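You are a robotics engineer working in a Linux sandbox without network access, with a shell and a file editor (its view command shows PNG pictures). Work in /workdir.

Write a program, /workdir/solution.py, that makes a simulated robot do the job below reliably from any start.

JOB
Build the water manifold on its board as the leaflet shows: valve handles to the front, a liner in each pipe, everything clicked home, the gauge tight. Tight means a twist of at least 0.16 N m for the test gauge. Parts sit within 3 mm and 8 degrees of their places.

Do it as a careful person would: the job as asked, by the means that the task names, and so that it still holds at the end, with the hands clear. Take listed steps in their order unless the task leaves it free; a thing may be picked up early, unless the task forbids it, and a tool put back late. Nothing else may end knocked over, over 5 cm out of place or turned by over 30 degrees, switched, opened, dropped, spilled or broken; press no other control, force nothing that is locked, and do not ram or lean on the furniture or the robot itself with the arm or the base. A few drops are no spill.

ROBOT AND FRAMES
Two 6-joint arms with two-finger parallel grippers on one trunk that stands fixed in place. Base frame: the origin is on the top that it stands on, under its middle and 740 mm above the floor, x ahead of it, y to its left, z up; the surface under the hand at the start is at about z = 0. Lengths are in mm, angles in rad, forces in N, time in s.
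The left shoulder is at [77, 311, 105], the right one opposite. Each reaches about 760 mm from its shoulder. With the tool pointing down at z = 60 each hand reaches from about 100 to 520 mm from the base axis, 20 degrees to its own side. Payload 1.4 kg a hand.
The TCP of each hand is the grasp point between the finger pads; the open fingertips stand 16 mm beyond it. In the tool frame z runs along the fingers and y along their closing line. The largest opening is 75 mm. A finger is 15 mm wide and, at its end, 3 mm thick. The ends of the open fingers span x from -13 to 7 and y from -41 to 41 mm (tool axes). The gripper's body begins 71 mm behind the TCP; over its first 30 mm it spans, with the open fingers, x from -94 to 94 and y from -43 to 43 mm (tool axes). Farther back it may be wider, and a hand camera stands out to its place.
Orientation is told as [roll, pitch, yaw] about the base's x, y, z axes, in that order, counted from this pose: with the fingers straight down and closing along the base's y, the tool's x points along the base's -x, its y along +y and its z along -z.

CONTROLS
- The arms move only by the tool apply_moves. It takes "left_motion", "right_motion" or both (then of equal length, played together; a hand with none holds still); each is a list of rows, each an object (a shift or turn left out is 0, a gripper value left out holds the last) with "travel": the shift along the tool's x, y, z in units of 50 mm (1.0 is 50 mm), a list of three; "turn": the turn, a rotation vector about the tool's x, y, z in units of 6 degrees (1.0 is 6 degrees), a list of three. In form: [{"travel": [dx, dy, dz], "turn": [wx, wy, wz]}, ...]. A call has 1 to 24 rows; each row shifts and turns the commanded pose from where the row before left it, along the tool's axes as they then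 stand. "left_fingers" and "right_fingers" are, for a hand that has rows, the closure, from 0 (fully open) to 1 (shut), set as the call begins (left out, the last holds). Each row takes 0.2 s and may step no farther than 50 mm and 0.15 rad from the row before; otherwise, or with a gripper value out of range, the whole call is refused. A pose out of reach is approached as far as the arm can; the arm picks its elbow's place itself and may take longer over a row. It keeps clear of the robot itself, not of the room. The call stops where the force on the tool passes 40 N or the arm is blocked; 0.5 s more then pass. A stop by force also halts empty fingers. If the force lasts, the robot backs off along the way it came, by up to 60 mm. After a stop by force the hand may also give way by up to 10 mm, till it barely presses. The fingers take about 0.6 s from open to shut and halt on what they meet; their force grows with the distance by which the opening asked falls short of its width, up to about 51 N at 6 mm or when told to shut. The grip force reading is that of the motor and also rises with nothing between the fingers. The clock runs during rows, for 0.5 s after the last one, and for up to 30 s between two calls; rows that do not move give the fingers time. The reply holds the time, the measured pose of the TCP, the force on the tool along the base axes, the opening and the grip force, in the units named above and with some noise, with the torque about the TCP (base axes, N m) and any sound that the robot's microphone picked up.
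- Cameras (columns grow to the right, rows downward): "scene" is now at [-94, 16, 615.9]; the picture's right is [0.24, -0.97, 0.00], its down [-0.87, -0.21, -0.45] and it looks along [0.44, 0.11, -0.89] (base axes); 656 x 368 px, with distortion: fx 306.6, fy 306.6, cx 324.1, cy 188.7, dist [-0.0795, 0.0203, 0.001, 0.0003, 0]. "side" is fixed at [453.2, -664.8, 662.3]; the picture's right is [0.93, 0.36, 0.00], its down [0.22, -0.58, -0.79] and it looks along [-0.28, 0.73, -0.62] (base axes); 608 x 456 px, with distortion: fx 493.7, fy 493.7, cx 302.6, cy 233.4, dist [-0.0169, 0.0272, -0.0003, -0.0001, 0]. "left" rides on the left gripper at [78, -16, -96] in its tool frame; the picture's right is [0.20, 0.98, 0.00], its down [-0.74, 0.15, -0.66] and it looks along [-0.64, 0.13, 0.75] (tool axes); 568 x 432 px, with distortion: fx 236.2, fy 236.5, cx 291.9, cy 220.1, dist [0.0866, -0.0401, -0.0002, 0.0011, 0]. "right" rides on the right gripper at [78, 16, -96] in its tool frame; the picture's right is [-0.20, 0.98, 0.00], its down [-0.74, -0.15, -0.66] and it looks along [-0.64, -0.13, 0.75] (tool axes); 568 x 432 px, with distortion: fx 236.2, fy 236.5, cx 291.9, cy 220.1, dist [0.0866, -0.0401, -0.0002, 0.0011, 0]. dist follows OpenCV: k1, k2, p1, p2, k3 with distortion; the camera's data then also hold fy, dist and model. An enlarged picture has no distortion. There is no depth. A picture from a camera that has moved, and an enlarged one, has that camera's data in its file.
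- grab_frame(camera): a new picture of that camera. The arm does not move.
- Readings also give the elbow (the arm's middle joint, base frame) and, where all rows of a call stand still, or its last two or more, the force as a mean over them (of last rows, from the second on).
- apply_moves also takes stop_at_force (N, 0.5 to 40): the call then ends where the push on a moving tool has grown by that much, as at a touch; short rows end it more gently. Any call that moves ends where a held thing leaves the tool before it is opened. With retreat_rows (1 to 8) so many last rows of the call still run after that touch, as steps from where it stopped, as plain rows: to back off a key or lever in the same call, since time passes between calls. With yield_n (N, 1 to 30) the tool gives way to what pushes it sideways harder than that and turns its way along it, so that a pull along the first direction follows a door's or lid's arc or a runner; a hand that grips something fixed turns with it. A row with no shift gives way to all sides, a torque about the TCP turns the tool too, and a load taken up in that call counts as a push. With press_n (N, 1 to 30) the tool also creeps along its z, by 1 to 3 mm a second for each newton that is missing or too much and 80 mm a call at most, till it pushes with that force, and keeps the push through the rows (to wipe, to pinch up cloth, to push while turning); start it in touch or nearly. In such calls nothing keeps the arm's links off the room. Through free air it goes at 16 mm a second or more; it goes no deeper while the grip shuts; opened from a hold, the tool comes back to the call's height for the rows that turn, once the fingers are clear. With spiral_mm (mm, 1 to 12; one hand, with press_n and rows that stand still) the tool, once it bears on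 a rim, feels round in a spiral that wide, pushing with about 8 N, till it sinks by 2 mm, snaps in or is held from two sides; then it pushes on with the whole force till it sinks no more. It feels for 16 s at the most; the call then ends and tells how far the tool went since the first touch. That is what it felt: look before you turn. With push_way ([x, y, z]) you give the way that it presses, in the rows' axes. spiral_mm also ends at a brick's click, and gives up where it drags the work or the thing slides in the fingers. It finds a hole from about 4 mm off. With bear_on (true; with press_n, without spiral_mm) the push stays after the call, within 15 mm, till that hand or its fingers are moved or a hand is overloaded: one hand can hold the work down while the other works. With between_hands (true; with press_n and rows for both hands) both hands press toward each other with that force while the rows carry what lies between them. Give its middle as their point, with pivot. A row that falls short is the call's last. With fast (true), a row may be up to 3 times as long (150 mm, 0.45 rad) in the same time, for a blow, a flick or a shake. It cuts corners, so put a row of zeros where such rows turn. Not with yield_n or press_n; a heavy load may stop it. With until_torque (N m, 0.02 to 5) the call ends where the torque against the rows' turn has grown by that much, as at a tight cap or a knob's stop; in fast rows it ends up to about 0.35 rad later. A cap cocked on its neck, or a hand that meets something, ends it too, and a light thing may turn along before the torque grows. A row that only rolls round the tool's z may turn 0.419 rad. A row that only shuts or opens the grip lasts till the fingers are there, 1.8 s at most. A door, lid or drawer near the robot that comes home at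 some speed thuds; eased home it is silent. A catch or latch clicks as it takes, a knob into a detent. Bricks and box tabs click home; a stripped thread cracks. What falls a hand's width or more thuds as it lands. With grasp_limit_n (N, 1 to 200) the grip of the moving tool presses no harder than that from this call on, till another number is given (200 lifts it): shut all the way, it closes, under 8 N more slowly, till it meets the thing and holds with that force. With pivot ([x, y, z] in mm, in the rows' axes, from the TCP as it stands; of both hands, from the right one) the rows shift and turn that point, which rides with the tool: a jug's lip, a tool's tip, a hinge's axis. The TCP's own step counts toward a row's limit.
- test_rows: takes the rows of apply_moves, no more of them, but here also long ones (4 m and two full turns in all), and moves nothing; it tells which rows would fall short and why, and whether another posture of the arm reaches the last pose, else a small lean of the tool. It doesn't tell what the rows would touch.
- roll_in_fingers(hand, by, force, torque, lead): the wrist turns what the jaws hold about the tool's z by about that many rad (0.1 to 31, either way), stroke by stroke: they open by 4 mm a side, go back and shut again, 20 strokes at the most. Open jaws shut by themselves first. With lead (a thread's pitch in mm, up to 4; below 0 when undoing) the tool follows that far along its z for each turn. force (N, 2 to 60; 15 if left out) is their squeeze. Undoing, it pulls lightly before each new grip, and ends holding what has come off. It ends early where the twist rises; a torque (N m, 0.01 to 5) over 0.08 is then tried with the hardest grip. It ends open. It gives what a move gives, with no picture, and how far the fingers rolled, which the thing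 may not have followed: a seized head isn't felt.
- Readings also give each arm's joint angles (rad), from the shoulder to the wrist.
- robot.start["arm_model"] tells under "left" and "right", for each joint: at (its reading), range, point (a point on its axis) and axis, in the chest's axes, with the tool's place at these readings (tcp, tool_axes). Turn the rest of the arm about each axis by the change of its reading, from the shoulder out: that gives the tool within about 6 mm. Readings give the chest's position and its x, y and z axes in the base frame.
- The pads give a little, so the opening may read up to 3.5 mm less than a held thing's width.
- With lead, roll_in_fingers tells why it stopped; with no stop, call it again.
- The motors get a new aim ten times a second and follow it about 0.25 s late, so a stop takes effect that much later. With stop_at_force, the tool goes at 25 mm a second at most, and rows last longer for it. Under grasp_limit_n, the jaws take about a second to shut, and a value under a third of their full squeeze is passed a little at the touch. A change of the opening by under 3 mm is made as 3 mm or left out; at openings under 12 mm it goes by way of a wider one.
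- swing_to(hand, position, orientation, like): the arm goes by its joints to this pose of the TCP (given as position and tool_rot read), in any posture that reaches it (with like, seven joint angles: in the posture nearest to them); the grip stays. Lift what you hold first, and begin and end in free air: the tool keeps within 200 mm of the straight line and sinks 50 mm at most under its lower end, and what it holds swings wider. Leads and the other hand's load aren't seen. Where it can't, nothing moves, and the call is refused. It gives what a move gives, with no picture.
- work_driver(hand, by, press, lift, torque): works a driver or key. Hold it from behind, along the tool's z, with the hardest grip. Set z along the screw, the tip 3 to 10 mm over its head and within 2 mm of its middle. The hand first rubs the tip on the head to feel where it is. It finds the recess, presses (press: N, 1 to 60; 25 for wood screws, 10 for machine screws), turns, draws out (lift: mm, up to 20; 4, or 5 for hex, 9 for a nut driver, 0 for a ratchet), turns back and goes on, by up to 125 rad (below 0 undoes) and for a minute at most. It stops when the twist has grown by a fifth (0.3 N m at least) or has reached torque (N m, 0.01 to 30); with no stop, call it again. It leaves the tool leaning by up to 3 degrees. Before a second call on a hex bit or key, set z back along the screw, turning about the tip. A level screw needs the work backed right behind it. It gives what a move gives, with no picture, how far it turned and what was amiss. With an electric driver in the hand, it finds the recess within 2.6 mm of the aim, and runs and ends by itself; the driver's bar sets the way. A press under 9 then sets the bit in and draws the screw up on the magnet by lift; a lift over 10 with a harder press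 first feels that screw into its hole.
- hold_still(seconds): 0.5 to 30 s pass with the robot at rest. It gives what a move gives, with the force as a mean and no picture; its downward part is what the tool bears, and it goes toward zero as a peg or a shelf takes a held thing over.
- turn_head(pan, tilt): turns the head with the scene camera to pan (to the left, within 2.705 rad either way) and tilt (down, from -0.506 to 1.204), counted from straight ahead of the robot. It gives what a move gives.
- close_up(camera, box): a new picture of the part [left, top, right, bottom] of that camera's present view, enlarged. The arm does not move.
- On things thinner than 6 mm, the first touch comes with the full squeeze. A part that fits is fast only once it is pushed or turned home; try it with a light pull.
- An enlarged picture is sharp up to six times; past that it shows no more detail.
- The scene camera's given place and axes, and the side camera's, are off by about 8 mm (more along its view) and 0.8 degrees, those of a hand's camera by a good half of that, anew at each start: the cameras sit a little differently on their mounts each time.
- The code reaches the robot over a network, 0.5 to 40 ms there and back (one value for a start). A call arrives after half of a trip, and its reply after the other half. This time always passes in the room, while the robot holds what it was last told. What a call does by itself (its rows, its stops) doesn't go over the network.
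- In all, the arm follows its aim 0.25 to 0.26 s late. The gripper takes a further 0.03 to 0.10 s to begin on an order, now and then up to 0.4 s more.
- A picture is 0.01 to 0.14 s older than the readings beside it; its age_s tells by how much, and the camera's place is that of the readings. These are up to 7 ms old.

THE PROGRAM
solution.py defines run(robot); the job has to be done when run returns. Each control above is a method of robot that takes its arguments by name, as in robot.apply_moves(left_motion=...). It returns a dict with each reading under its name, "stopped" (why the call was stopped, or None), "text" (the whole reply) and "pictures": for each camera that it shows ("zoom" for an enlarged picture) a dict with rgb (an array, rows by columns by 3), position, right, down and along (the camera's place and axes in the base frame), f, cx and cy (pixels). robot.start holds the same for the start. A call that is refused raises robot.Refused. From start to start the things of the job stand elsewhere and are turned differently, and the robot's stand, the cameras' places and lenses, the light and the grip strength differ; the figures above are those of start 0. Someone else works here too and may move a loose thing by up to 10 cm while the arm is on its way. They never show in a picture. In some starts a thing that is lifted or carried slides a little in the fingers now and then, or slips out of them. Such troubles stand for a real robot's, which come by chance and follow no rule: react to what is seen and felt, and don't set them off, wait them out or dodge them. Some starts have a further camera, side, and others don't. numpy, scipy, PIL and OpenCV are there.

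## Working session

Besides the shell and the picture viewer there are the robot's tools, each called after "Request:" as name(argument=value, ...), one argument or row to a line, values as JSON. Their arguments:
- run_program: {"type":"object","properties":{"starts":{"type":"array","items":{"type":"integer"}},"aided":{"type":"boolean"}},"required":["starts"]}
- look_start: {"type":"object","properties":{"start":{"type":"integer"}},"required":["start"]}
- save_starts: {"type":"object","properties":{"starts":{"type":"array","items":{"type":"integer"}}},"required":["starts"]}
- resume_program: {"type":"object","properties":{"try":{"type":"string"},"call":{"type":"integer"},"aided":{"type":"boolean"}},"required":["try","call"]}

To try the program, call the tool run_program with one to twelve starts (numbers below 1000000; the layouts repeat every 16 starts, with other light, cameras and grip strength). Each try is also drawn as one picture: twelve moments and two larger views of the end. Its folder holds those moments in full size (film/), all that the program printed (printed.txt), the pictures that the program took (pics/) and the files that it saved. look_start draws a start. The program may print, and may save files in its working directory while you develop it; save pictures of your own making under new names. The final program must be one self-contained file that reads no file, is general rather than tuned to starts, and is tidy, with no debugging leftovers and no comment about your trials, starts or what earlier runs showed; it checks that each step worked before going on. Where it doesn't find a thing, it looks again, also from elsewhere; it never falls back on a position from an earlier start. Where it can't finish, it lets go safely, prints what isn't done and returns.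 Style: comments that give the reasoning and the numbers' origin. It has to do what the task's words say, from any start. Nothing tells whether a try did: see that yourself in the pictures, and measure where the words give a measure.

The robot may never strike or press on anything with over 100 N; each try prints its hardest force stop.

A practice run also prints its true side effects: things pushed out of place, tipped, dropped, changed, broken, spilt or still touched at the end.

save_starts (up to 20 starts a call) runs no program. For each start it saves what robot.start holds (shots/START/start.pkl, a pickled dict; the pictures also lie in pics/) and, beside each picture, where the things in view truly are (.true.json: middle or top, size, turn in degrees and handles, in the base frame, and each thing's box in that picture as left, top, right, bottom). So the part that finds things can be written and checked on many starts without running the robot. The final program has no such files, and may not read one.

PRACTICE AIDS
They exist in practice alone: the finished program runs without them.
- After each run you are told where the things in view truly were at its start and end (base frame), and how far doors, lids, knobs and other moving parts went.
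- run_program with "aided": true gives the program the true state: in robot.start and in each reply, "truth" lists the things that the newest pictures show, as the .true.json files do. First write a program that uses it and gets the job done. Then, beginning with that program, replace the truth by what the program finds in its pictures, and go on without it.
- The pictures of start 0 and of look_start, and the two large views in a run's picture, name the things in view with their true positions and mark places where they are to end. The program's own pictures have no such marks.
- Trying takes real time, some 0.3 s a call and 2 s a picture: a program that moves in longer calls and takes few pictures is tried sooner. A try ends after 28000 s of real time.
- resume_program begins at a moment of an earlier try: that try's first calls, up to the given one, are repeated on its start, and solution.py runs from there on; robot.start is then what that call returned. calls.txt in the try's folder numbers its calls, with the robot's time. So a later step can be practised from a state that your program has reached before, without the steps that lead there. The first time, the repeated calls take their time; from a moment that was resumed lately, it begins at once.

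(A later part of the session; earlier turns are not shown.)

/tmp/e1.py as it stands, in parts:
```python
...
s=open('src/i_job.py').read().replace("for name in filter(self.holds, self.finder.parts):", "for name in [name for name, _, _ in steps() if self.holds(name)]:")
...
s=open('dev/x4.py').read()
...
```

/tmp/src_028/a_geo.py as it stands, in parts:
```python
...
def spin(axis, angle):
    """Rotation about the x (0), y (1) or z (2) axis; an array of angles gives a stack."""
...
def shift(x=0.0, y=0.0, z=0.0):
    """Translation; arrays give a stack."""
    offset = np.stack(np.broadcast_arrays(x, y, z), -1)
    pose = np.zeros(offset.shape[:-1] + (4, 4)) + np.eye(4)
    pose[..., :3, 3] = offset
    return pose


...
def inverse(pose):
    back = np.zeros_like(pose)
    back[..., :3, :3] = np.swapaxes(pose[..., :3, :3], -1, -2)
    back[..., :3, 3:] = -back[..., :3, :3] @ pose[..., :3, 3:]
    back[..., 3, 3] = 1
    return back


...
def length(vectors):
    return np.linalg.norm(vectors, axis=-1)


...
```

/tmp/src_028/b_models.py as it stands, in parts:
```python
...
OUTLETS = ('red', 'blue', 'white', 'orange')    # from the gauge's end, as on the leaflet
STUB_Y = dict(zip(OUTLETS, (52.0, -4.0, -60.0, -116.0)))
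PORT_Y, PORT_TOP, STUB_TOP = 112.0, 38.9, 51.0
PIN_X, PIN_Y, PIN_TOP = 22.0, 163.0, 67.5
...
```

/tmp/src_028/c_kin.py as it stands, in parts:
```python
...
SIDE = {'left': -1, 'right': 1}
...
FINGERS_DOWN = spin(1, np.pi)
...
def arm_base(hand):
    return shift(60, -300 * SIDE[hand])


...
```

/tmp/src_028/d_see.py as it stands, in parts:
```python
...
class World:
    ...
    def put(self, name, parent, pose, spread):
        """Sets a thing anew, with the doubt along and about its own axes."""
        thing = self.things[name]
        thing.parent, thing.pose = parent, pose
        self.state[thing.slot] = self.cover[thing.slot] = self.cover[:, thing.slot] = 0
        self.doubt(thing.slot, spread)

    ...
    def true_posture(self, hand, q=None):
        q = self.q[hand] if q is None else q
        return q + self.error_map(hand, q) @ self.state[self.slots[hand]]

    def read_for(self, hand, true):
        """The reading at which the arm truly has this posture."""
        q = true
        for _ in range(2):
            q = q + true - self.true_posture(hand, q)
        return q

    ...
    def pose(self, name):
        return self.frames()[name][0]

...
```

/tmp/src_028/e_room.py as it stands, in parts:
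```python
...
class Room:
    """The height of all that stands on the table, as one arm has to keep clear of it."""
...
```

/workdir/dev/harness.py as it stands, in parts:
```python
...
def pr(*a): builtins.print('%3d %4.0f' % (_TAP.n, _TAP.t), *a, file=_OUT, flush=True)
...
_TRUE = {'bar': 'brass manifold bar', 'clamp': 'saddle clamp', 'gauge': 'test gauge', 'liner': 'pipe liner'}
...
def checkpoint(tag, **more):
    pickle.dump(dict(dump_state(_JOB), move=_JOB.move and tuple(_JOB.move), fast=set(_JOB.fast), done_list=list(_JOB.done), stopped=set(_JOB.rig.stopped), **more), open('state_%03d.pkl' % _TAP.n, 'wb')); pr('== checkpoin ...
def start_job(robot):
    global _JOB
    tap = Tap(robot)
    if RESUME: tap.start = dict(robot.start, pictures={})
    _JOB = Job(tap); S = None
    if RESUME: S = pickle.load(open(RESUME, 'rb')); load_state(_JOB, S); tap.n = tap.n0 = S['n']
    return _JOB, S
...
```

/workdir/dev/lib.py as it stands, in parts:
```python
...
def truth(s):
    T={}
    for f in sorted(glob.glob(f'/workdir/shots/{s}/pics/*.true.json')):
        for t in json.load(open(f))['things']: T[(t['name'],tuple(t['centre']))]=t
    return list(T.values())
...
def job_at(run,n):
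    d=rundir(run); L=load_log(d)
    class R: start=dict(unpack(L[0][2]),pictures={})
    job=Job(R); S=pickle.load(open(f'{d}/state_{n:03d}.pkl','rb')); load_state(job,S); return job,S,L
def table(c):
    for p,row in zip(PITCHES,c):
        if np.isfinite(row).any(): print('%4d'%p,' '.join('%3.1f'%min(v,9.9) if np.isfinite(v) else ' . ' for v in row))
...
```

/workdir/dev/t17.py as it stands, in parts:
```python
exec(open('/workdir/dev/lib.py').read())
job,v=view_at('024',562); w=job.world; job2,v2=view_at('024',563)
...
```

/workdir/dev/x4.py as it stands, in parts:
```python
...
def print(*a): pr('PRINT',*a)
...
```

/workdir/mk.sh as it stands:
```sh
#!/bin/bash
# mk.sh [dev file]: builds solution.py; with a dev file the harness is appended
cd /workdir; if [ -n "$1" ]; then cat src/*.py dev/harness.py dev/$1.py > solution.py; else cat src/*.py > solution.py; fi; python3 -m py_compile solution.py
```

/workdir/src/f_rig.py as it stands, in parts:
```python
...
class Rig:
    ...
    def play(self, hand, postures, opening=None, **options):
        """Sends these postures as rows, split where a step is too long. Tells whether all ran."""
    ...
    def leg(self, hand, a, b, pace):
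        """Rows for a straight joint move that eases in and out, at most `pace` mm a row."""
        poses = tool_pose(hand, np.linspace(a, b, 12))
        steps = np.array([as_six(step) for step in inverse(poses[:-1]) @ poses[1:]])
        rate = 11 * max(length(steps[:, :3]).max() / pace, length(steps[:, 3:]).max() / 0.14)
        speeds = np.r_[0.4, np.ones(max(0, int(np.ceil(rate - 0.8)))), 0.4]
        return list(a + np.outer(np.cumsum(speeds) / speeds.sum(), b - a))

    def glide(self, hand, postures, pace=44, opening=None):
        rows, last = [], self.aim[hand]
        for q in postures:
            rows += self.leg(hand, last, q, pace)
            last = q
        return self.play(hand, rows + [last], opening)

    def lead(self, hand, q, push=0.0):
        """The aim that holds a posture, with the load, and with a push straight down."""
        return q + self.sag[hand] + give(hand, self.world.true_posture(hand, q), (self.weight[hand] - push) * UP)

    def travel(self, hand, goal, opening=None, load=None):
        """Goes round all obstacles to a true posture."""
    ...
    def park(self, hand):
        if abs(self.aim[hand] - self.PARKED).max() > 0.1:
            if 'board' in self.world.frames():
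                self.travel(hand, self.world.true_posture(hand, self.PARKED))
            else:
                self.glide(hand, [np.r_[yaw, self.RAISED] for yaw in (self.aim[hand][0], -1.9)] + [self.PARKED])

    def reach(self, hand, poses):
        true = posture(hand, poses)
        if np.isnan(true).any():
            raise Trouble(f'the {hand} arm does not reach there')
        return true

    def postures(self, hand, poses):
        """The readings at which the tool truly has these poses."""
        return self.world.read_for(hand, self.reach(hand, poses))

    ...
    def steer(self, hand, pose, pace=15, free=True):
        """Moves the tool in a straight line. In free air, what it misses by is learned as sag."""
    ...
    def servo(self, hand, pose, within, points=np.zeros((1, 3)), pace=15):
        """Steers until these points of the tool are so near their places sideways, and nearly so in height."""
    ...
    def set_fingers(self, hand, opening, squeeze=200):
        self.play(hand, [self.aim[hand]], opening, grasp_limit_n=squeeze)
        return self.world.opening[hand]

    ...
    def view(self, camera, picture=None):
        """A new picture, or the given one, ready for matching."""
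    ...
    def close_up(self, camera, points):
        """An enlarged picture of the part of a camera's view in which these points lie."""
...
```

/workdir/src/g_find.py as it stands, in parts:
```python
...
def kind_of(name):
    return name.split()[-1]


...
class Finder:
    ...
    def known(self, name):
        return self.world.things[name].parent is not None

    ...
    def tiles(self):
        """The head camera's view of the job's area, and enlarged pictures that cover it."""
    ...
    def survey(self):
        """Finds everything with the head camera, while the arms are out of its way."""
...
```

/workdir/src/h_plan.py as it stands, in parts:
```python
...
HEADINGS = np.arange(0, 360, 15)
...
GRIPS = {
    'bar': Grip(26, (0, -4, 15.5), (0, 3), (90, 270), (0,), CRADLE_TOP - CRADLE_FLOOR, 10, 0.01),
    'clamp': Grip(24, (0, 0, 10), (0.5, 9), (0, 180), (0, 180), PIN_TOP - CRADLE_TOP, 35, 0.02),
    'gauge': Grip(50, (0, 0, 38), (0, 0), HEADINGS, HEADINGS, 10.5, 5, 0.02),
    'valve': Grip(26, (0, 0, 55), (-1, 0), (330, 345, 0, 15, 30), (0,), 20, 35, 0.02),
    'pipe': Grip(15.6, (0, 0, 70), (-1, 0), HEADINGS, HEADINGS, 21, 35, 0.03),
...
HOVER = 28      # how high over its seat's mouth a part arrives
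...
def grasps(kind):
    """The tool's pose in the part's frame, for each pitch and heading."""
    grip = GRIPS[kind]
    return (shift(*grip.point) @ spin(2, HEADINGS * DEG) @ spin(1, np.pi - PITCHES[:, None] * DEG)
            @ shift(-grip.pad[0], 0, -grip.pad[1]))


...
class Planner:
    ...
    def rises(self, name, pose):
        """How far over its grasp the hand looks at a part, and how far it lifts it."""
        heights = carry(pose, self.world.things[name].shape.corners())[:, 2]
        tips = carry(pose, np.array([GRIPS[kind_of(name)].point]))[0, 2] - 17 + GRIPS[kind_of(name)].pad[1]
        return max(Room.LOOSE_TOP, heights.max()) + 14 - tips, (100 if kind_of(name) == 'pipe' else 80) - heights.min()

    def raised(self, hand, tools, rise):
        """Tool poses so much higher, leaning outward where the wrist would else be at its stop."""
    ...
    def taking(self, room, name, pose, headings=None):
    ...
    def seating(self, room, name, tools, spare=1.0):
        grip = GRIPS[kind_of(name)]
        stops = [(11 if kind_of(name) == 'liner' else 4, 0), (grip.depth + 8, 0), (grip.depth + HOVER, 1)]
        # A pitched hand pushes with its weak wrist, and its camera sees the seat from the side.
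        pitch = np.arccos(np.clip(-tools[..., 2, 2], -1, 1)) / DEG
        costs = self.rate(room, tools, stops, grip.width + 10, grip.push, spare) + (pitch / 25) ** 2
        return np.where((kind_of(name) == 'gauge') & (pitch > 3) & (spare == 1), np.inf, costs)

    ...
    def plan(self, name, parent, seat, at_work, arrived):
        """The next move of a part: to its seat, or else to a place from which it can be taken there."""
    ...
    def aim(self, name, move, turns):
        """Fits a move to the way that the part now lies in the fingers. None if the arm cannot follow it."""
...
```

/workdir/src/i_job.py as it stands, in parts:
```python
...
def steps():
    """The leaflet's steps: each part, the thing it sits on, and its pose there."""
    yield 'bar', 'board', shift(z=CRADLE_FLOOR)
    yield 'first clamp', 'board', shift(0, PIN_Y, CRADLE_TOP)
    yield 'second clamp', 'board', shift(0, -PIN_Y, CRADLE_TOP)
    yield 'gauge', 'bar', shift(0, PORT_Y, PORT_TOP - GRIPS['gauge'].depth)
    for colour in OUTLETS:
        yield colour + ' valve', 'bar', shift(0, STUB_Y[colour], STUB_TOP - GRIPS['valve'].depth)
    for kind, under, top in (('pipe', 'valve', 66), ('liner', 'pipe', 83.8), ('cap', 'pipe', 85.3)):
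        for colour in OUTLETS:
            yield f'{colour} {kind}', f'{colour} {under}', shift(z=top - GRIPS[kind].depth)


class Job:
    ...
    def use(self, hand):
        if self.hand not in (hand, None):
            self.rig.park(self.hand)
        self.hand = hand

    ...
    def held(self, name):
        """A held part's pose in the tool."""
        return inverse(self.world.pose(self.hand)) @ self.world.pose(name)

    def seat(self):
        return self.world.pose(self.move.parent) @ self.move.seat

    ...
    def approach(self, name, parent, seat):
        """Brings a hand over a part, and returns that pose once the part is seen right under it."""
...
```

View /workdir/runs/031_start1/film.png

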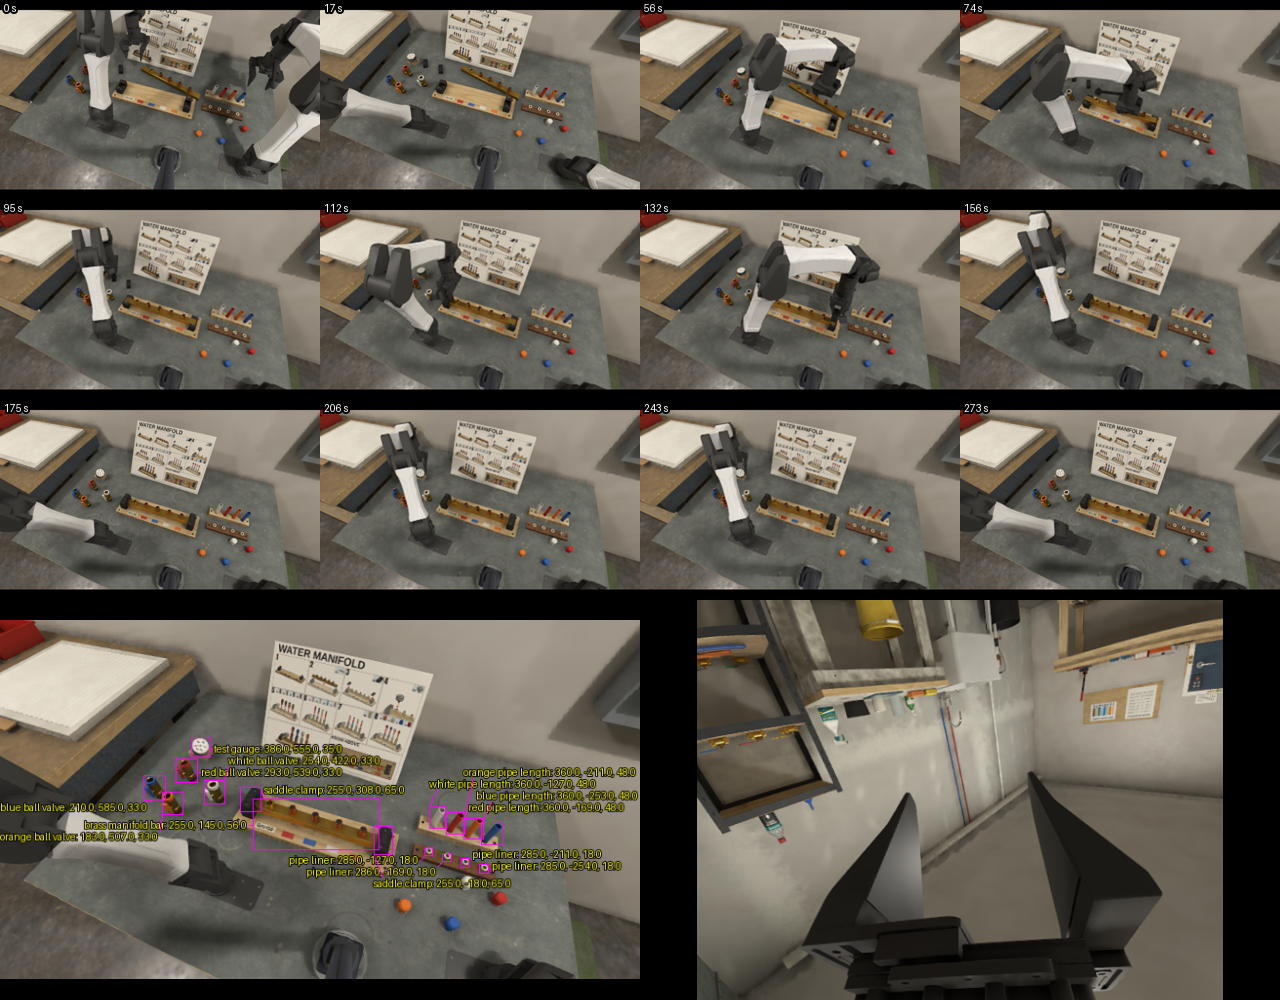

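```bash
cd /workdir && cat dev/lib.py dev/show.py && python3 - <<'EOF'
import pickle
L=[]
with open('runs/031_start1/log.pkl','rb') as f:
    while 1:
        try: L.append(pickle.load(f))
        except EOFError: break
for i in range(112,119):
    n,k,r=L[i]
    print(i,n,len(k.get('left_motion',[])),r['t'],r['left_position'],r['left_gripper_width'],r['left_gripper_force'],r['left_force'],r['stopped'])
print(L[116][2]['text'])
print([ (t['name'],t['centre']) for t in L[116][2].get('truth') or []])
for i in range(133,137):
    n,k,r=L[i]
    print(i,n,len(k.get('left_motion',[])),r['t'],r['left_position'],r['left_gripper_width'],r['left_gripper_force'],r['left_force'],r['stopped'])
EOF
ls runs/031_start1/ | grep fit_ | tr '\n' ' '
```

```text
import glob,pickle,json,time,sys,os
for _f in sorted(glob.glob('/workdir/src/*.py')): exec(compile(open(_f).read(),_f,'exec'))
np.set_printoptions(precision=3,suppress=True,linewidth=170)
def draw(view,rgb,samples,hit=None,sc=1.6,extra=None):
    m=cv2.resize(np.ascontiguousarray(rgb[:,:,::-1]),None,fx=sc,fy=sc,interpolation=cv2.INTER_CUBIC)
    def dot(p,c,r=14):
        if abs(p).max()<5000: cv2.circle(m,tuple(int(a) for a in ((p+.5)*sc-.5)*16),r,c,-1,cv2.LINE_AA,4)
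    if samples is not None:
        for i,p in enumerate(samples.pixels): dot(p,(0,255,0) if hit is None or hit[i] else (255,0,255))
    if extra is not None:
        for p in extra: dot(p,(255,255,0))
    return m
def head_pose(pic):
    A=np.array([pic['right'],pic['down'],pic['along']],float); u,_,v=np.linalg.svd(A); T=shift(*pic['position']); T[:3,:3]=(u@v).T; return T
def truth(s):
    T={}
    for f in sorted(glob.glob(f'/workdir/shots/{s}/pics/*.true.json')):
        for t in json.load(open(f))['things']: T[(t['name'],tuple(t['centre']))]=t
    return list(T.values())
def mont(ims,cols,name,w=None):
    w=w or ims[0].shape[1]; ims=[cv2.resize(m,(w,int(w*m.shape[0]/m.shape[1])),interpolation=cv2.INTER_AREA) for m in ims]; rows=[]
    for i in range(0,len(ims),cols):
        r=ims[i:i+cols]; H=max(m.shape[0] for m in r)
        rows.append(np.hstack([np.pad(m,((0,H-m.shape[0]),(0,0),(0,0))) for m in r]+[np.zeros((H,w,3),np.uint8)]*(cols-len(r))))
    cv2.imwrite(name,np.vstack(rows))
def load_log(d):
    L=[]
    with open(os.path.join(d,'log.pkl'),'rb') as f:
        while True:
            try: L.append(pickle.load(f))
            except EOFError: return L
def unpack(r):
    r=dict(r)
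    if r.get('pictures'): r['pictures']={c:dict(p,rgb=cv2.imdecode(p['rgb'],1)) for c,p in r['pictures'].items()}
    return r
class Replay:
    Refused=Exception
    def __init__(s,d): s.L=load_log(d); s.start=unpack(s.L[0][2]); s.i=0
    def __getattr__(s,name):
        def f(**k):
            j=s.i+1
            while j<len(s.L) and s.L[j][0]!=name and name!='apply_moves': j+=1
            if j<len(s.L) and s.L[j][0]==name: s.i=j
            return unpack(s.L[s.i][2])
        return f
_V=View
class View(_V):
    def __init__(s,c,p,t): _V.__init__(s,c,p,t); s.table=t; s.raw=p['rgb']
def rundir(n): return glob.glob(f'/workdir/runs/{n}*')[0]
def load_state(job,S):
    w,r=job.world,job.rig
    w.state,w.q,w.opening,w.head=S['state'].copy(),dict(S['q']),dict(S['opening']),S['head']
    if S['cover'] is not None: w.cover=S['cover'].astype(float)
    for n,(p,T) in S['things'].items(): w.things[n].parent,w.things[n].pose=p,T
    r.aim,r.sag,r.weight,r.table_colour,job.hand=dict(S['aim']),dict(S['sag']),dict(S['weight']),S['table'],S['hand']
def load_all(f):
    L=[]
    with open(f,'rb') as f:
        while True:
            try: L.append(pickle.load(f))
            except EOFError: return L
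def job_at(run,n):
    d=rundir(run); L=load_log(d)
    class R: start=dict(unpack(L[0][2]),pictures={})
    job=Job(R); S=pickle.load(open(f'{d}/state_{n:03d}.pkl','rb')); load_state(job,S); return job,S,L
def table(c):
    for p,row in zip(PITCHES,c):
        if np.isfinite(row).any(): print('%4d'%p,' '.join('%3.1f'%min(v,9.9) if np.isfinite(v) else ' . ' for v in row))
def view_at(run,n,first=0,tag='before'):
    d=rundir(run); L=load_log(d)
    class R: start=dict(unpack(L[0][2]),pictures={})
    job=Job(R); V=[v for v in load_all(d+'/views.pkl') if v[1]==n and v[0]=='before'][0]; S=V[3]; load_state(job,S)
    r=unpack(L[S['i']][2]); p=r['pictures'].get('zoom') or r['pictures'][V[2]]
    return job,View(V[2],p,job.rig.table_colour[V[2]])
def crop(m,c,half,sc=1.6):
    c=(np.array(c)*sc).astype(int); h=int(half*sc); return cv2.getRectSubPix(m,(2*h,2*h),tuple(float(a) for a in c))
import sys,glob,cv2,numpy as np
d=glob.glob('/workdir/runs/'+sys.argv[1]+'*')[0] if not sys.argv[1].startswith('/') else sys.argv[1]
ims=[]
for a in sys.argv[3:]:
    crop=None
    if ':' in a: a,crop=a.split(':'); crop=[float(c) for c in crop.split(',')]
    f=(glob.glob(f'{d}/fit_{int(a):03d}.jpg') if a.isdigit() else glob.glob(f'{d}/{a}')) or glob.glob(f'{d}/pics/{int(a)+1:03d}_*.png')
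    m=cv2.imread(f[0]); H,W=m.shape[:2]
    if crop: m=m[int(crop[1]*H):int(crop[3]*H),int(crop[0]*W):int(crop[2]*W)]
    cols=int(sys.argv[2]); w=min(900,1800//cols); m=cv2.resize(m,(w,int(w*m.shape[0]/m.shape[1])),interpolation=cv2.INTER_AREA if m.shape[1]>w else cv2.INTER_CUBIC); cv2.putText(m,a,(5,20),0,.6,(0,255,255),2); ims.append(m)
rows=[]
for i in range(0,len(ims),cols):
    r=ims[i:i+cols]; H=max(m.shape[0] for m in r); rows.append(np.hstack([np.pad(m,((0,H-m.shape[0]),(0,0),(0,0))) for m in r]+[np.zeros((H,w,3),np.uint8)]*(cols-len(r))))
cv2.imwrite('/workdir/view/m.png',np.vstack(rows))
112 apply_moves 3 159.4 [385.8, 577.1, 47.8] 64.2 0.2 [2.5, 2.2, 1.3] None
113 apply_moves 1 160.1 [384.1, 574.6, 48.3] 64.2 0.1 [-6.7, -4.5, -1.2] None
114 apply_moves 1 161.5 [384.0, 575.2, 48.7] 49.1 57.9 [-4.0, -3.3, -0.2] None
115 apply_moves 4 162.9 [384.9, 575.9, 74.5] 49.1 57.5 [-3.6, -1.8, -1.3] None
116 apply_moves 4 164.7 [384.7, 574.3, 125.7] 0.0 31.3 [-1.1, -1.2, -0.8] stopped in row 4 (left hand): the held thing left the tool; the commanded pose is now the measured one
117 apply_moves 1 165.8 [385.1, 574.5, 125.7] 63.8 0.1 [0.6, 0.6, 0.6] None
118 apply_moves 1 166.6 [385.1, 574.5, 125.7] 63.8 0.0 [1.5, -0.1, 0.7] None
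t: 164.7
left_position: [384.7, 574.3, 125.7]
left_tool_rot: [-0.002, -0.313, 0.745]
left_force: [-1.1, -1.2, -0.8]
left_wrist_torque: [0.03, 0.01, 0.0]
left_gripper_width: 0.0
left_gripper_force: 31.3
left_joint angles: [-0.702, 0.483, 0.0, 1.213, 1.133, 1.583, 0.042]
left_elbow: [169.2, 392.0, 339.1]
right_position: [-318.2, -771.7, 336.5]
right_tool_rot: [-0.005, -1.288, -2.238]
right_force: [-1.1, -2.1, 1.7]
right_wrist_torque: [0.03, -0.04, 0.02]
right_gripper_width: 75.0
right_gripper_force: 0.1
right_joint angles: [-2.248, 0.578, 0.0, 0.737, 0.539, 1.566, -0.003]
right_elbow: [-43.0, -428.0, 326.1]
left joints allow a turn about the tool's z of: [2.094, -2.094]
chest position: [-0.1, -0.1, 104.9]
chest axes: [[1.0, 0.0, 0.0], [0.0, 1.0, 0.0], [0.0, 0.0, 1.0]]
head pan, tilt: [0.372, 0.949]
stopped in row 4 (left hand): the held thing left the tool; the commanded pose is now the measured one
[('brass manifold bar', [255.0, 145.0, 56.0]), ('pipe liner', [285.0, -127.0, 18.0]), ('pipe liner', [286.0, -169.0, 18.0]), ('pipe liner', [285.0, -211.0, 18.0]), ('pipe liner', [285.0, -254.0, 18.0]), ('saddle clamp', [255.0, 308.0, 65.0]), ('saddle clamp', [255.0, -18.0, 65.0]), ('test gauge', [386.0, 556.0, 35.0]), ('red ball valve', [293.0, 539.0, 33.0]), ('blue ball valve', [210.0, 585.0, 33.0]), ('white ball valve', [254.0, 422.0, 33.0]), ('orange ball valve', [183.0, 507.0, 33.0]), ('red pipe length', [360.0, -169.0, 48.0]), ('blue pipe length', [360.0, -253.0, 48.0]), ('white pipe length', [360.0, -127.0, 48.0]), ('orange pipe length', [360.0, -211.0, 48.0])]
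133 apply_moves 1 186.7 [385.5, 560.8, 99.7] 63.8 0.0 [-8.0, -6.0, -3.5] None
134 apply_moves 3 187.8 [384.1, 560.2, 60.9] 63.8 0.1 [-2.2, -1.7, 0.2] None
135 apply_moves 3 189.0 [383.9, 562.1, 46.6] 63.8 0.0 [4.1, 1.4, 0.6] None
136 apply_moves 1 190.4 [383.5, 561.5, 46.8] 52.4 57.6 [-2.5, -2.3, -0.7] None
fit_000.jpg fit_002.jpg fit_005.jpg fit_007.jpg fit_008.jpg fit_010.jpg fit_011.jpg fit_012.jpg fit_013.jpg fit_016.jpg fit_023.jpg fit_025.jpg fit_028.jpg fit_038.jpg fit_046.jpg fit_048.jpg fit_055.jpg fit_057.jpg fit_059.jpg fit_065.jpg fit_076.jpg fit_078.jpg fit_085.jpg fit_087.jpg fit_089.jpg fit_094.jpg fit_107.jpg fit_109.jpg fit_123.jpg fit_124.jpg fit_125.jpg fit_127.jpg fit_132.jpg fit_140.jpg fit_148.jpg fit_156.jpg fit_164.jpg fit_172.jpg fit_180.jpg fit_188.jpg fit_196.jpg 
```

```bash
cd /workdir && python3 dev/show.py 031_start1/ 2 109:0.2,0.2,0.8,0.9 132:0.2,0.2,0.8,0.9 2>&1 | tail -1; ls runs/031_start1/pics | head -5; ls runs/031_start1/pics | wc -l; python3 dev/show.py /workdir/runs/031_start1 2 109:0.2,0.2,0.8,0.9 132:0.2,0.2,0.8,0.9
```

```text
IndexError: list index out of range
000_left.json
000_left.png
000_right.json
000_right.png
000_scene.json
94
```

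View /workdir/view/m.png

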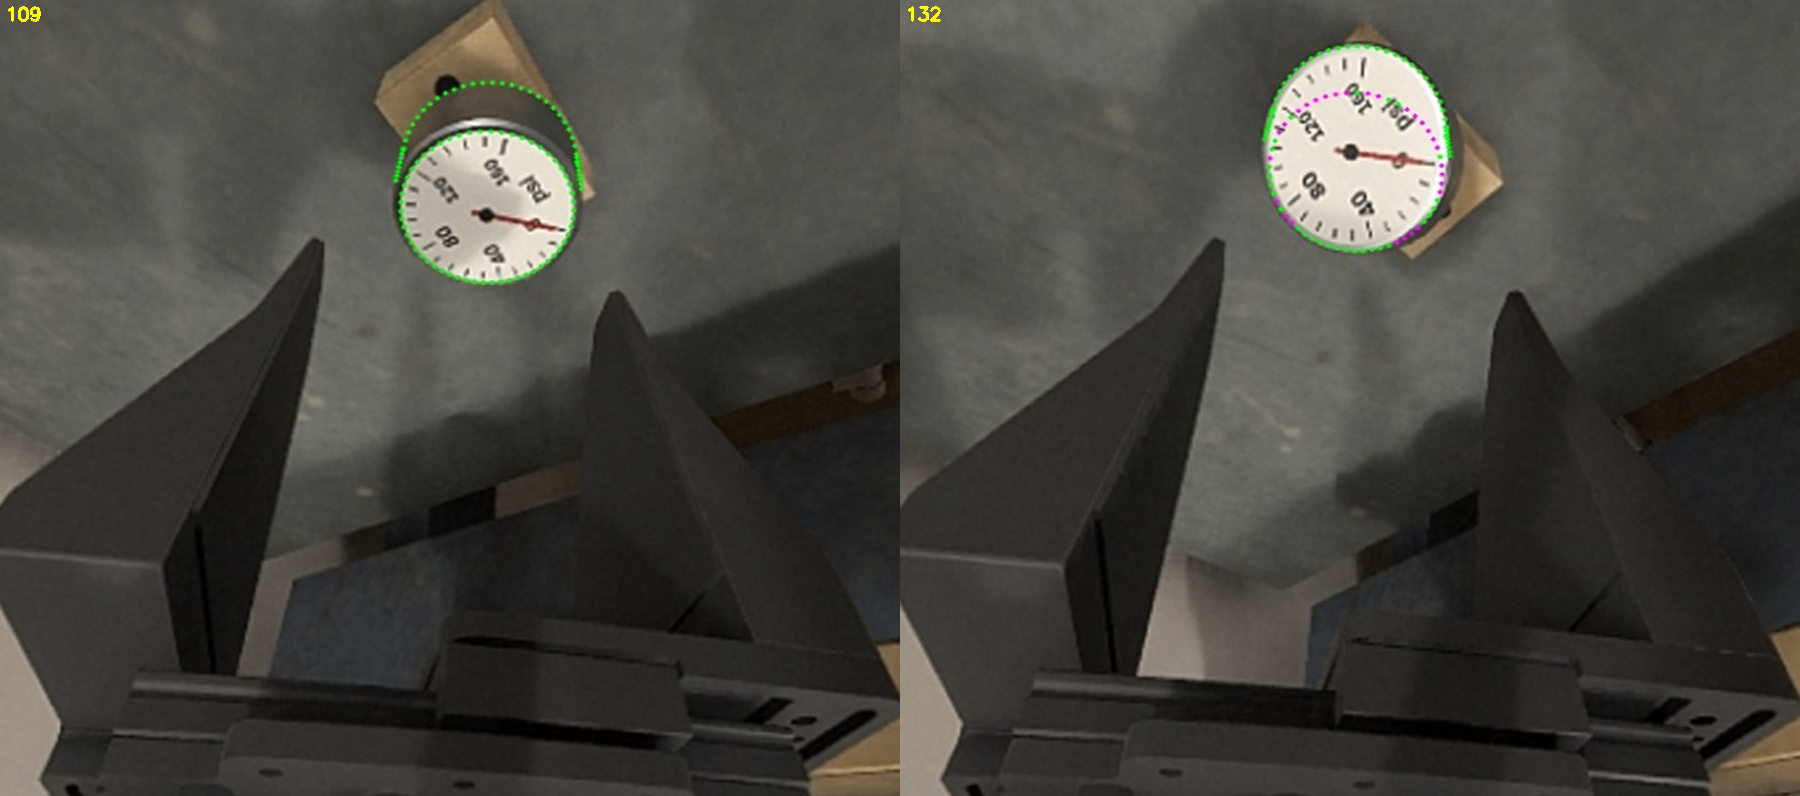

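```bash
cd /workdir && python3 - <<'EOF'
import pickle,numpy as np
L=[]
with open('runs/031_start1/log.pkl','rb') as f:
    while 1:
        try: L.append(pickle.load(f))
        except EOFError: break
for i in list(range(108,120))+list(range(131,137)):
    n,k,r=L[i]
    if 'left_position' in r: print(i,n,r['t'],r['left_position'],r['left_tool_rot'],r['left_joint angles'])
for i in (115,116): print([(np.round(m['travel'],2).tolist(),np.round(m['turn'],2).tolist()) for m in L[i][1]['left_motion']])
print([t for t in L[116][2]['truth'] if t['name']=='test gauge'])
EOF
grep -n "pitch\|hold" runs/031_start1/out.txt | cut -c1-120 | head -12
```

```text
108 apply_moves 156.0 [386.4, 572.9, 103.5] [0.004, -0.171, 0.738] [-0.696, 0.641, 0.0, 1.047, 1.285, 1.581, 0.042]
110 apply_moves 157.1 [383.5, 576.8, 101.7] [0.019, -0.166, 0.745] [-0.702, 0.648, 0.0, 1.044, 1.286, 1.597, 0.042]
111 apply_moves 158.2 [384.6, 576.3, 65.2] [0.021, -0.075, 0.742] [-0.7, 0.75, 0.0, 1.023, 1.295, 1.593, 0.04]
112 apply_moves 159.4 [385.8, 577.1, 47.8] [0.021, -0.079, 0.74] [-0.7, 0.754, 0.0, 1.084, 1.225, 1.595, 0.04]
113 apply_moves 160.1 [384.1, 574.6, 48.3] [0.02, -0.07, 0.738] [-0.698, 0.749, 0.0, 1.091, 1.232, 1.595, 0.042]
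114 apply_moves 161.5 [384.0, 575.2, 48.7] [0.019, -0.072, 0.742] [-0.7, 0.749, 0.0, 1.089, 1.232, 1.593, 0.042]
115 apply_moves 162.9 [384.9, 575.9, 74.5] [0.021, -0.077, 0.742] [-0.7, 0.752, 0.0, 0.981, 1.333, 1.593, 0.042]
116 apply_moves 164.7 [384.7, 574.3, 125.7] [-0.002, -0.313, 0.745] [-0.702, 0.483, 0.0, 1.213, 1.133, 1.583, 0.042]
117 apply_moves 165.8 [385.1, 574.5, 125.7] [-0.002, -0.314, 0.745] [-0.702, 0.482, 0.0, 1.213, 1.131, 1.583, 0.042]
118 apply_moves 166.6 [385.1, 574.5, 125.7] [-0.002, -0.314, 0.745] [-0.702, 0.482, 0.0, 1.213, 1.131, 1.583, 0.042]
119 swing_to 167.3 [385.2, 574.3, 125.8] [-0.002, -0.314, 0.745] [-0.7, 0.482, 0.0, 1.213, 1.131, 1.583, 0.042]
131 apply_moves 185.6 [384.6, 566.4, 106.9] [0.036, -0.142, 0.494] [-0.665, 0.641, 0.0, 1.033, 1.321, 1.583, -0.169]
133 apply_moves 186.7 [385.5, 560.8, 99.7] [0.046, -0.119, 0.455] [-0.648, 0.648, 0.0, 1.054, 1.316, 1.592, -0.19]
134 apply_moves 187.8 [384.1, 560.2, 60.9] [0.031, -0.044, 0.455] [-0.648, 0.724, 0.0, 1.087, 1.281, 1.593, -0.192]
135 apply_moves 189.0 [383.9, 562.1, 46.6] [0.031, -0.049, 0.464] [-0.651, 0.724, 0.0, 1.143, 1.22, 1.592, -0.187]
136 apply_moves 190.4 [383.5, 561.5, 46.8] [0.035, -0.049, 0.464] [-0.651, 0.719, 0.0, 1.152, 1.215, 1.595, -0.187]
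[([-0.03, 0.02, -0.15], [-0.0, -0.0, 0.01]), ([-0.02, -0.0, -0.17], [-0.01, -0.01, -0.0]), ([-0.01, -0.0, -0.11], [-0.01, 0.01, -0.0]), ([-0.0, 0.0, -0.04], [0.0, 0.01, 0.0])]
[([-0.04, 0.01, -0.36], [0.1, -0.84, -0.02]), ([-0.05, 0.0, -0.34], [0.07, -0.75, -0.02]), ([-0.05, 0.0, -0.23], [0.04, -0.53, -0.02]), ([-0.03, -0.01, -0.1], [0.02, -0.23, -0.0])]
[{'name': 'test gauge', 'centre': [386.0, 556.0, 35.0], 'size': [50.0, 50.0, 45.0], 'yaw': -93.0, 'tilt': 36, 'foot_top_z': [-1.0, 71.0]}]
4: 13   19 plan bar left 1.76 pitch 0 board true@13 [374.0, 98.0, 26.0] yaw -106.0 tilt 0 z [0.0, 51.0] est [376.   99.6
11: 16   54 plan bar left 0.96 pitch 0 board true@16 [374.0, 98.0, 26.0] yaw -106.0 tilt 0 z [0.0, 51.0] est [375.7  99.
13: 23   62 picked bar width 25.7 hold [ 0.1  1.2  1.5  0.9 -0.5  0. ]
19: 25   65 sight off [-0.   7.  49.1  8.7 12.5 -1.9] hold [ 0.2  1.2  1.4  0.8 -0.6  0. ] true@25 [255.0, 151.0, 104.0]
22: 28   67 sight off [-0.9 -0.5 30.2  1.2  0.3 -1.8] hold [ 0.3  1.2  1.4  0.8 -0.6  0. ] true@28 [254.0, 144.0, 85.0] 
25: 38   76 sight off [ 0.3  0.5 13.5  3.4 -2.7  0.7] hold [ 0.3  1.1  1.3  0.8 -0.7  0. ] true@38 [255.0, 145.0, 68.0] 
30: 46   84 plan first clamp left 1.35 pitch 5 board true@46 [400.0, 493.0, 9.0] yaw -60.0 tilt 0 z [0.0, 18.0] est [400
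33: 48   89 plan first clamp left 1.33 pitch 0 board true@48 [400.0, 493.0, 9.0] yaw -60.0 tilt 0 z [0.0, 18.0] est [399
35: 55   97 picked first clamp width 23.1 hold [ 0.4 -0.  -0.1  0.2 -0.3 -0.1]
39: 57  100 sight off [-0.4  0.9 39.2 -3.5  1.3  7.8] hold [ 0.2 -0.1  0.   0.4 -0.  -0.1] true@57 [255.0, 309.0, 103.0]
42: 59  102 sight off [ 0.8 -0.3 15.7  1.   1.  -2.8] hold [ 0.  -0.1  0.3  0.4  0.2 -0.1] true@59 [256.0, 308.0, 80.0] 
49: 65  107 sight off [-0.1 -0.3  4.8  0.6  0.6 -0.7] hold [-0.1 -0.1  0.3  0.4  0.2 -0.1] true@65 [255.0, 308.0, 69.0] 
```

```bash
cd /workdir && export OMP_NUM_THREADS=1 && sed -i "s|^def rundir(n): .*|def rundir(n): return f'/workdir/runs/{n}' if os.path.isdir(f'/workdir/runs/{n}') else sorted(glob.glob(f'/workdir/runs/{n}*'))[0]|" dev/lib.py && sed -i "s|^d=glob.glob.*|import os; d='/workdir/runs/'+sys.argv[1]; d=d if os.path.isdir(d) else sorted(glob.glob(d+'*'))[0]|" dev/show.py && cat > /tmp/t.py <<'EOF'
exec(open('/workdir/dev/lib.py').read())
job,S,L=job_at('031_start14',112)
w=job.world; P=job.planner; name='second clamp'
w.put(name,'table',shift(129,-113)@spin(2,np.pi/2),np.zeros(6))
st=[s for s in steps() if s[0]==name][0]
for hand in SIDE:
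    room=Room(w,hand,[name,*SIDE])
    for yaw in (0,np.pi/2):
        print(hand,'take',yaw); table(P.taking(room,name,shift(129,-113)@spin(2,yaw),HEADINGS)[2:9])
    print(hand,'seat'); table(P.seating(room,name,w.pose('board')@st[2]@grasps('clamp')))
print(P.plan(name,*st[1:],'left',False))
EOF
python3 /tmp/t.py
```

```text
Traceback (most recent call last):
  File "/tmp/t.py", line 2, in <module>
    job,S,L=job_at('031_start14',112)
            ~~~~~~^^^^^^^^^^^^^^^^^^^
  File "<string>", line 65, in job_at
  File "/workdir/src/i_job.py", line 32, in __init__
    self.troubles = Trouble, robot.Refused, np.linalg.LinAlgError
                             ^^^^^^^^^^^^^
AttributeError: type object 'R' has no attribute 'Refused'
```

```bash
cd /workdir && export OMP_NUM_THREADS=1 && sed -i "s|    class R: start=dict(unpack(L\[0\]\[2\]),pictures={})|    class R: start=dict(unpack(L[0][2]),pictures={}); Refused=KeyError|" dev/lib.py && python3 /tmp/t.py
```

```text
left take 0
 -20 1.4 1.5  .  3.6  .   .   .   .   .   .   .   .   .   .   .   .   .   .   .   .   .   .   .  2.1
 -15 1.0 1.0 1.3  .   .   .   .   .   .   .   .   .   .   .   .  2.9 2.1  .   .   .   .   .  1.6 1.0
 -10 0.8 0.9 0.9  .   .   .   .   .   .   .   .  1.7 1.6 1.5 1.4 0.9 0.8 0.7 0.6 0.6 1.2 2.0 1.6 0.8
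  -5 1.0 1.0 1.1  .   .   .   .   .   .   .   .  1.5 1.2 1.0 0.9 0.9 0.8 0.7 0.6 0.6 1.4 1.4 1.1 0.9
   0 1.1 1.2 1.3  .   .   .   .   .   .   .   .  2.3 1.2 1.1 1.1 1.0 0.9 0.8 0.7 0.7 3.0 3.0 1.1 1.0
   5 1.2 1.3 1.6  .   .   .   .   .   .   .   .   .  2.3 1.3 1.2 1.1 1.0 0.9 0.8 0.7  .   .  1.2 1.1
  10 1.4 1.5 2.1  .   .   .   .   .   .   .   .   .   .  1.5 1.4 1.2 1.1 1.0 0.9 0.8  .   .   .  1.3
left take 1.5707963267948966
 -20  .   .   .   .   .   .   .   .   .   .   .   .   .   .   .   .   .  2.1 1.4 1.5  .  3.6  .   . 
 -15  .   .   .   .   .   .   .   .   .  2.9 2.1  .   .   .   .   .  1.6 1.0 1.0 1.0 1.3  .   .   . 
 -10  .   .   .   .   .  1.7 1.6 1.5 1.4 0.9 0.8 0.7 0.6 0.6 1.2 2.0 1.6 0.8 0.8 0.9 0.9  .   .   . 
  -5  .   .   .   .   .  1.5 1.2 1.0 0.9 0.9 0.8 0.7 0.6 0.6 1.4 1.4 1.1 0.9 1.0 1.0 1.1  .   .   . 
   0  .   .   .   .   .  2.3 1.2 1.1 1.1 1.0 0.9 0.8 0.7 0.7 3.0 3.0 1.1 1.0 1.1 1.2 1.3  .   .   . 
   5  .   .   .   .   .   .  2.3 1.3 1.2 1.1 1.0 0.9 0.8 0.7  .   .  1.2 1.1 1.2 1.3 1.6  .   .   . 
  10  .   .   .   .   .   .   .  1.5 1.4 1.2 1.1 1.0 0.9 0.8  .   .   .  1.3 1.4 1.5 2.1  .   .   . 
left seat
  50  .   .   .   .   .   .   .   .   .   .   .   .   .   .   .   .   .   .   .  5.2 5.4  .   .   . 
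  55  .   .   .   .   .   .   .   .   .   .   .   .   .   .   .   .   .   .   .  6.0 6.3  .   .   . 
right take 0
right take 1.5707963267948966
right seat
 -20 1.4 1.5 1.7  .   .   .   .   .   .   .   .   .   .   .   .  1.9  .   .   .   .   .  1.8 1.7 1.5
 -15 1.0 1.0 1.1 1.6  .   .   .   .   .   .   .   .   .   .   .  1.6  .   .   .   .   .  1.4 1.0 1.0
 -10 0.6 0.7 0.8 0.9  .   .   .   .   .   .   .   .   .   .   .  1.4  .   .   .   .   .  0.9 0.8 0.7
  -5 0.5 0.6 0.6 0.8  .   .   .   .   .   .   .   .   .   .   .  1.2  .   .   .   .   .  0.7 0.6 0.5
   0 0.4 0.5 0.5 0.6  .   .  1.5  .   .   .   .   .   .   .   .   .   .   .   .   .   .  0.9 0.5 0.4
   5 0.5 0.6 0.6 0.7  .   .   .   .   .   .   .   .   .   .   .   .   .   .   .   .   .  1.0 0.6 0.5
  10 0.7 0.7 0.8 0.9  .   .   .   .   .   .   .   .   .   .   .   .   .   .  1.8  .   .  1.1 0.8 0.7
  15 0.9 1.0 1.1 1.2  .   .   .   .   .   .   .   .   .   .   .   .   .   .   .   .  1.9 1.4 1.1 1.0
  20 2.0 2.0 1.4 1.6  .   .   .   .   .   .   .   .   .   .   .   .   .   .   .   .  2.3 1.7 1.5 1.3
  25  .   .  1.9 2.2  .   .   .   .   .   .   .   .   .   .   .   .   .   .   .   .  2.7 2.2 1.8 2.5
  30  .   .  2.4 2.7  .   .   .   .   .   .   .   .   .   .   .   .   .   .   .   .   .  2.6 2.3 4.2
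  35  .   .  3.0 3.3  .   .   .   .   .   .   .   .   .   .   .   .   .   .   .   .   .  3.5 2.9  . 
  40  .   .  3.7 4.0 4.7 4.8  .   .   .   .   .   .   .   .   .   .   .   .   .  4.7 4.7 5.2 3.7  . 
  45  .   .  4.4 4.7 5.2  .   .   .   .   .   .   .   .   .   .   .   .   .   .   .  5.3 6.6 5.0  . 
  50  .   .  5.3 5.7 5.9  .   .   .   .   .   .   .   .   .   .   .   .   .   .   .  5.9  .  5.7  . 
  55  .   .  6.2 6.8 7.1  .   .   .   .   .   .   .   .   .   .   .   .   .   .   .  7.1  .  6.6  . 
  60  .   .  7.2 7.9  .   .   .   .   .   .   .   .   .   .   .   .   .   .   .   .   .   .  7.3  . 
Move(cost=np.float64(6.617193228358496), hand='left', grasp=array([[ 0.996, -0.   , -0.087,  0.286],
       [-0.   , -1.   ,  0.   , -0.   ],
       [-0.087,  0.   , -0.996, 19.009],
       [ 0.   ,  0.   ,  0.   ,  1.   ]]), parent='table', seat=array([[ -0.5  ,  -0.866,   0.   , 370.   ],
       [  0.866,  -0.5  ,   0.   ,   0.   ],
       [  0.   ,   0.   ,   1.   ,   0.   ],
       [  0.   ,   0.   ,   0.   ,   1.   ]]), share=1.0)
```

```bash
cd /workdir
cat > dev/x7.py <<'EOF'
VERB=0
def run(robot):
    job,S=start_job(robot); w,rig,P=job.world,job.rig,job.planner
    job.finder.survey()
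    rng=np.random.default_rng(int(abs(robot.start['left_position'][0])*10))
    Z={'valve':61,'pipe':106,'liner':172,'cap':169,'clamp':56,'gauge':58,'bar':30}
    names=['first clamp','gauge','second clamp']+[c+' valve' for c in OUTLETS]+[c+' '+k for k in ('cap','liner','pipe') for c in OUTLETS]+['bar']
    for name in names:
        k=kind_of(name)
        try:
            y={'first':PIN_Y,'second':-PIN_Y,'gauge':PORT_Y,'bar':0,**STUB_Y}[name.split()[0]]
            if not job.finder.known(name): pr('unknown',name); continue
            job.finder.look_again=lambda n:None
            job.finder.held=lambda *a:True
            cu=job.finder.close_up; job.finder.close_up=lambda *a:None
            rv=rig.view
            above=job.approach(name,'board',shift(0,y,Z[k])); hand=job.hand; grip=GRIPS[k]
            pose=w.pose(name); tool=pose@job.move.grasp
            rig.steer(hand,above,25); rig.steer(hand,shift(z=15)@tool,20); rig.servo(hand,tool,0.9 if k=='liner' else 2.5,pace=10)
            width=rig.set_fingers(hand,0)
            w.put(name,hand,inverse(job.move.grasp),np.zeros(6))
            rig.steer(hand,shift(z=25)@tool,12)
            mode=rng.choice(['low','top','carry'])
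            lift=P.rises(name,pose)[1]
            top=P.raised(hand,tool,lift)
            if mode=='low':
                rig.steer(hand,P.raised(hand,tool,45),25); w.things[name].parent=None
                rig.glide(hand,[rig.lead(hand,rig.postures(hand,top))],20,width+7)
            else:
                rig.steer(hand,top,25)
                if mode=='top':
                    w.things[name].parent=None; rig.set_fingers(hand,width+7)
                else:
                    goal=rig.reach(hand,P.raised(hand,w.pose(job.move.parent)@job.move.seat@shift(z=grip.depth)@job.move.grasp,HOVER))
                    route=Room(w,hand).route(w.true_posture(hand),goal,width,(w.things[name].shape,job.held(name)))
                    rows=[];last=rig.aim[hand]
                    for q in route:
                        q=rig.lead(hand,w.read_for(hand,q)); rows+=rig.leg(hand,last,q,32); last=q
                    cut=int(rng.integers(1,max(2,len(rows)-2)))
                    rig.play(hand,rows[:cut]); w.things[name].parent=None; pr('at',w.pose(hand)[:3,3].round())
                    rig.play(hand,rows[cut:cut+3],width+7)
            rig.play(hand,[rig.aim[hand]]*3,45)
            pr('DROPPED',name,mode,'width',width,'from',pose[:3,3].round(),'hand',w.pose(hand)[:3,3].round())
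            checkpoint(name+' dropped',name=name,origin=pose)
            v=rig.view(hand)
            key=_TRUE.get(k) or {'valve':name.split()[0]+' ball valve','pipe':name.split()[0]+' pipe length'}.get(k)
            ts=_TAP.truth.get(key,{}); 
            if ts:
                n=max(ts); pr('truth@%d'%n,[(t['centre'],t['yaw'],t['tilt'],t['foot_top_z']) for t in ts[n] if t['tilt']>3 or k!='liner'])
        except Exception as e: pr(name,traceback.format_exc()[-300:])
    for hand in SIDE: rig.park(hand)
    job.finder.tiles(); checkpoint('end')
    for t in rig.reply.get('truth') or []: pr(t)
    seen=[]
    for t in list(rig.reply.get('truth') or []):
        c=np.array(t['centre'])
        if t['tilt']>10 and not any(length(c-s)<45 for s in seen):
            seen.append(c); hand='left' if c[1]>0 else 'right'
            try:
                job.use(hand); d=c[:2]-arm_base(hand)[:2,3]
                T=P.raised(hand,shift(c[0],c[1],10)@spin(2,np.arctan2(d[1],d[0]))@FINGERS_DOWN,88)
                rig.travel(hand,rig.reach(hand,T),40); pr('over',t['name'],c); rig.view(hand); rig.close_up(hand,c+45*np.array([(x,y,0) for x in(-1,1) for y in (-1,1)]))
            except Trouble as e: pr(t['name'],e)
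EOF
./mk.sh x7
```

```text
(no output)
```

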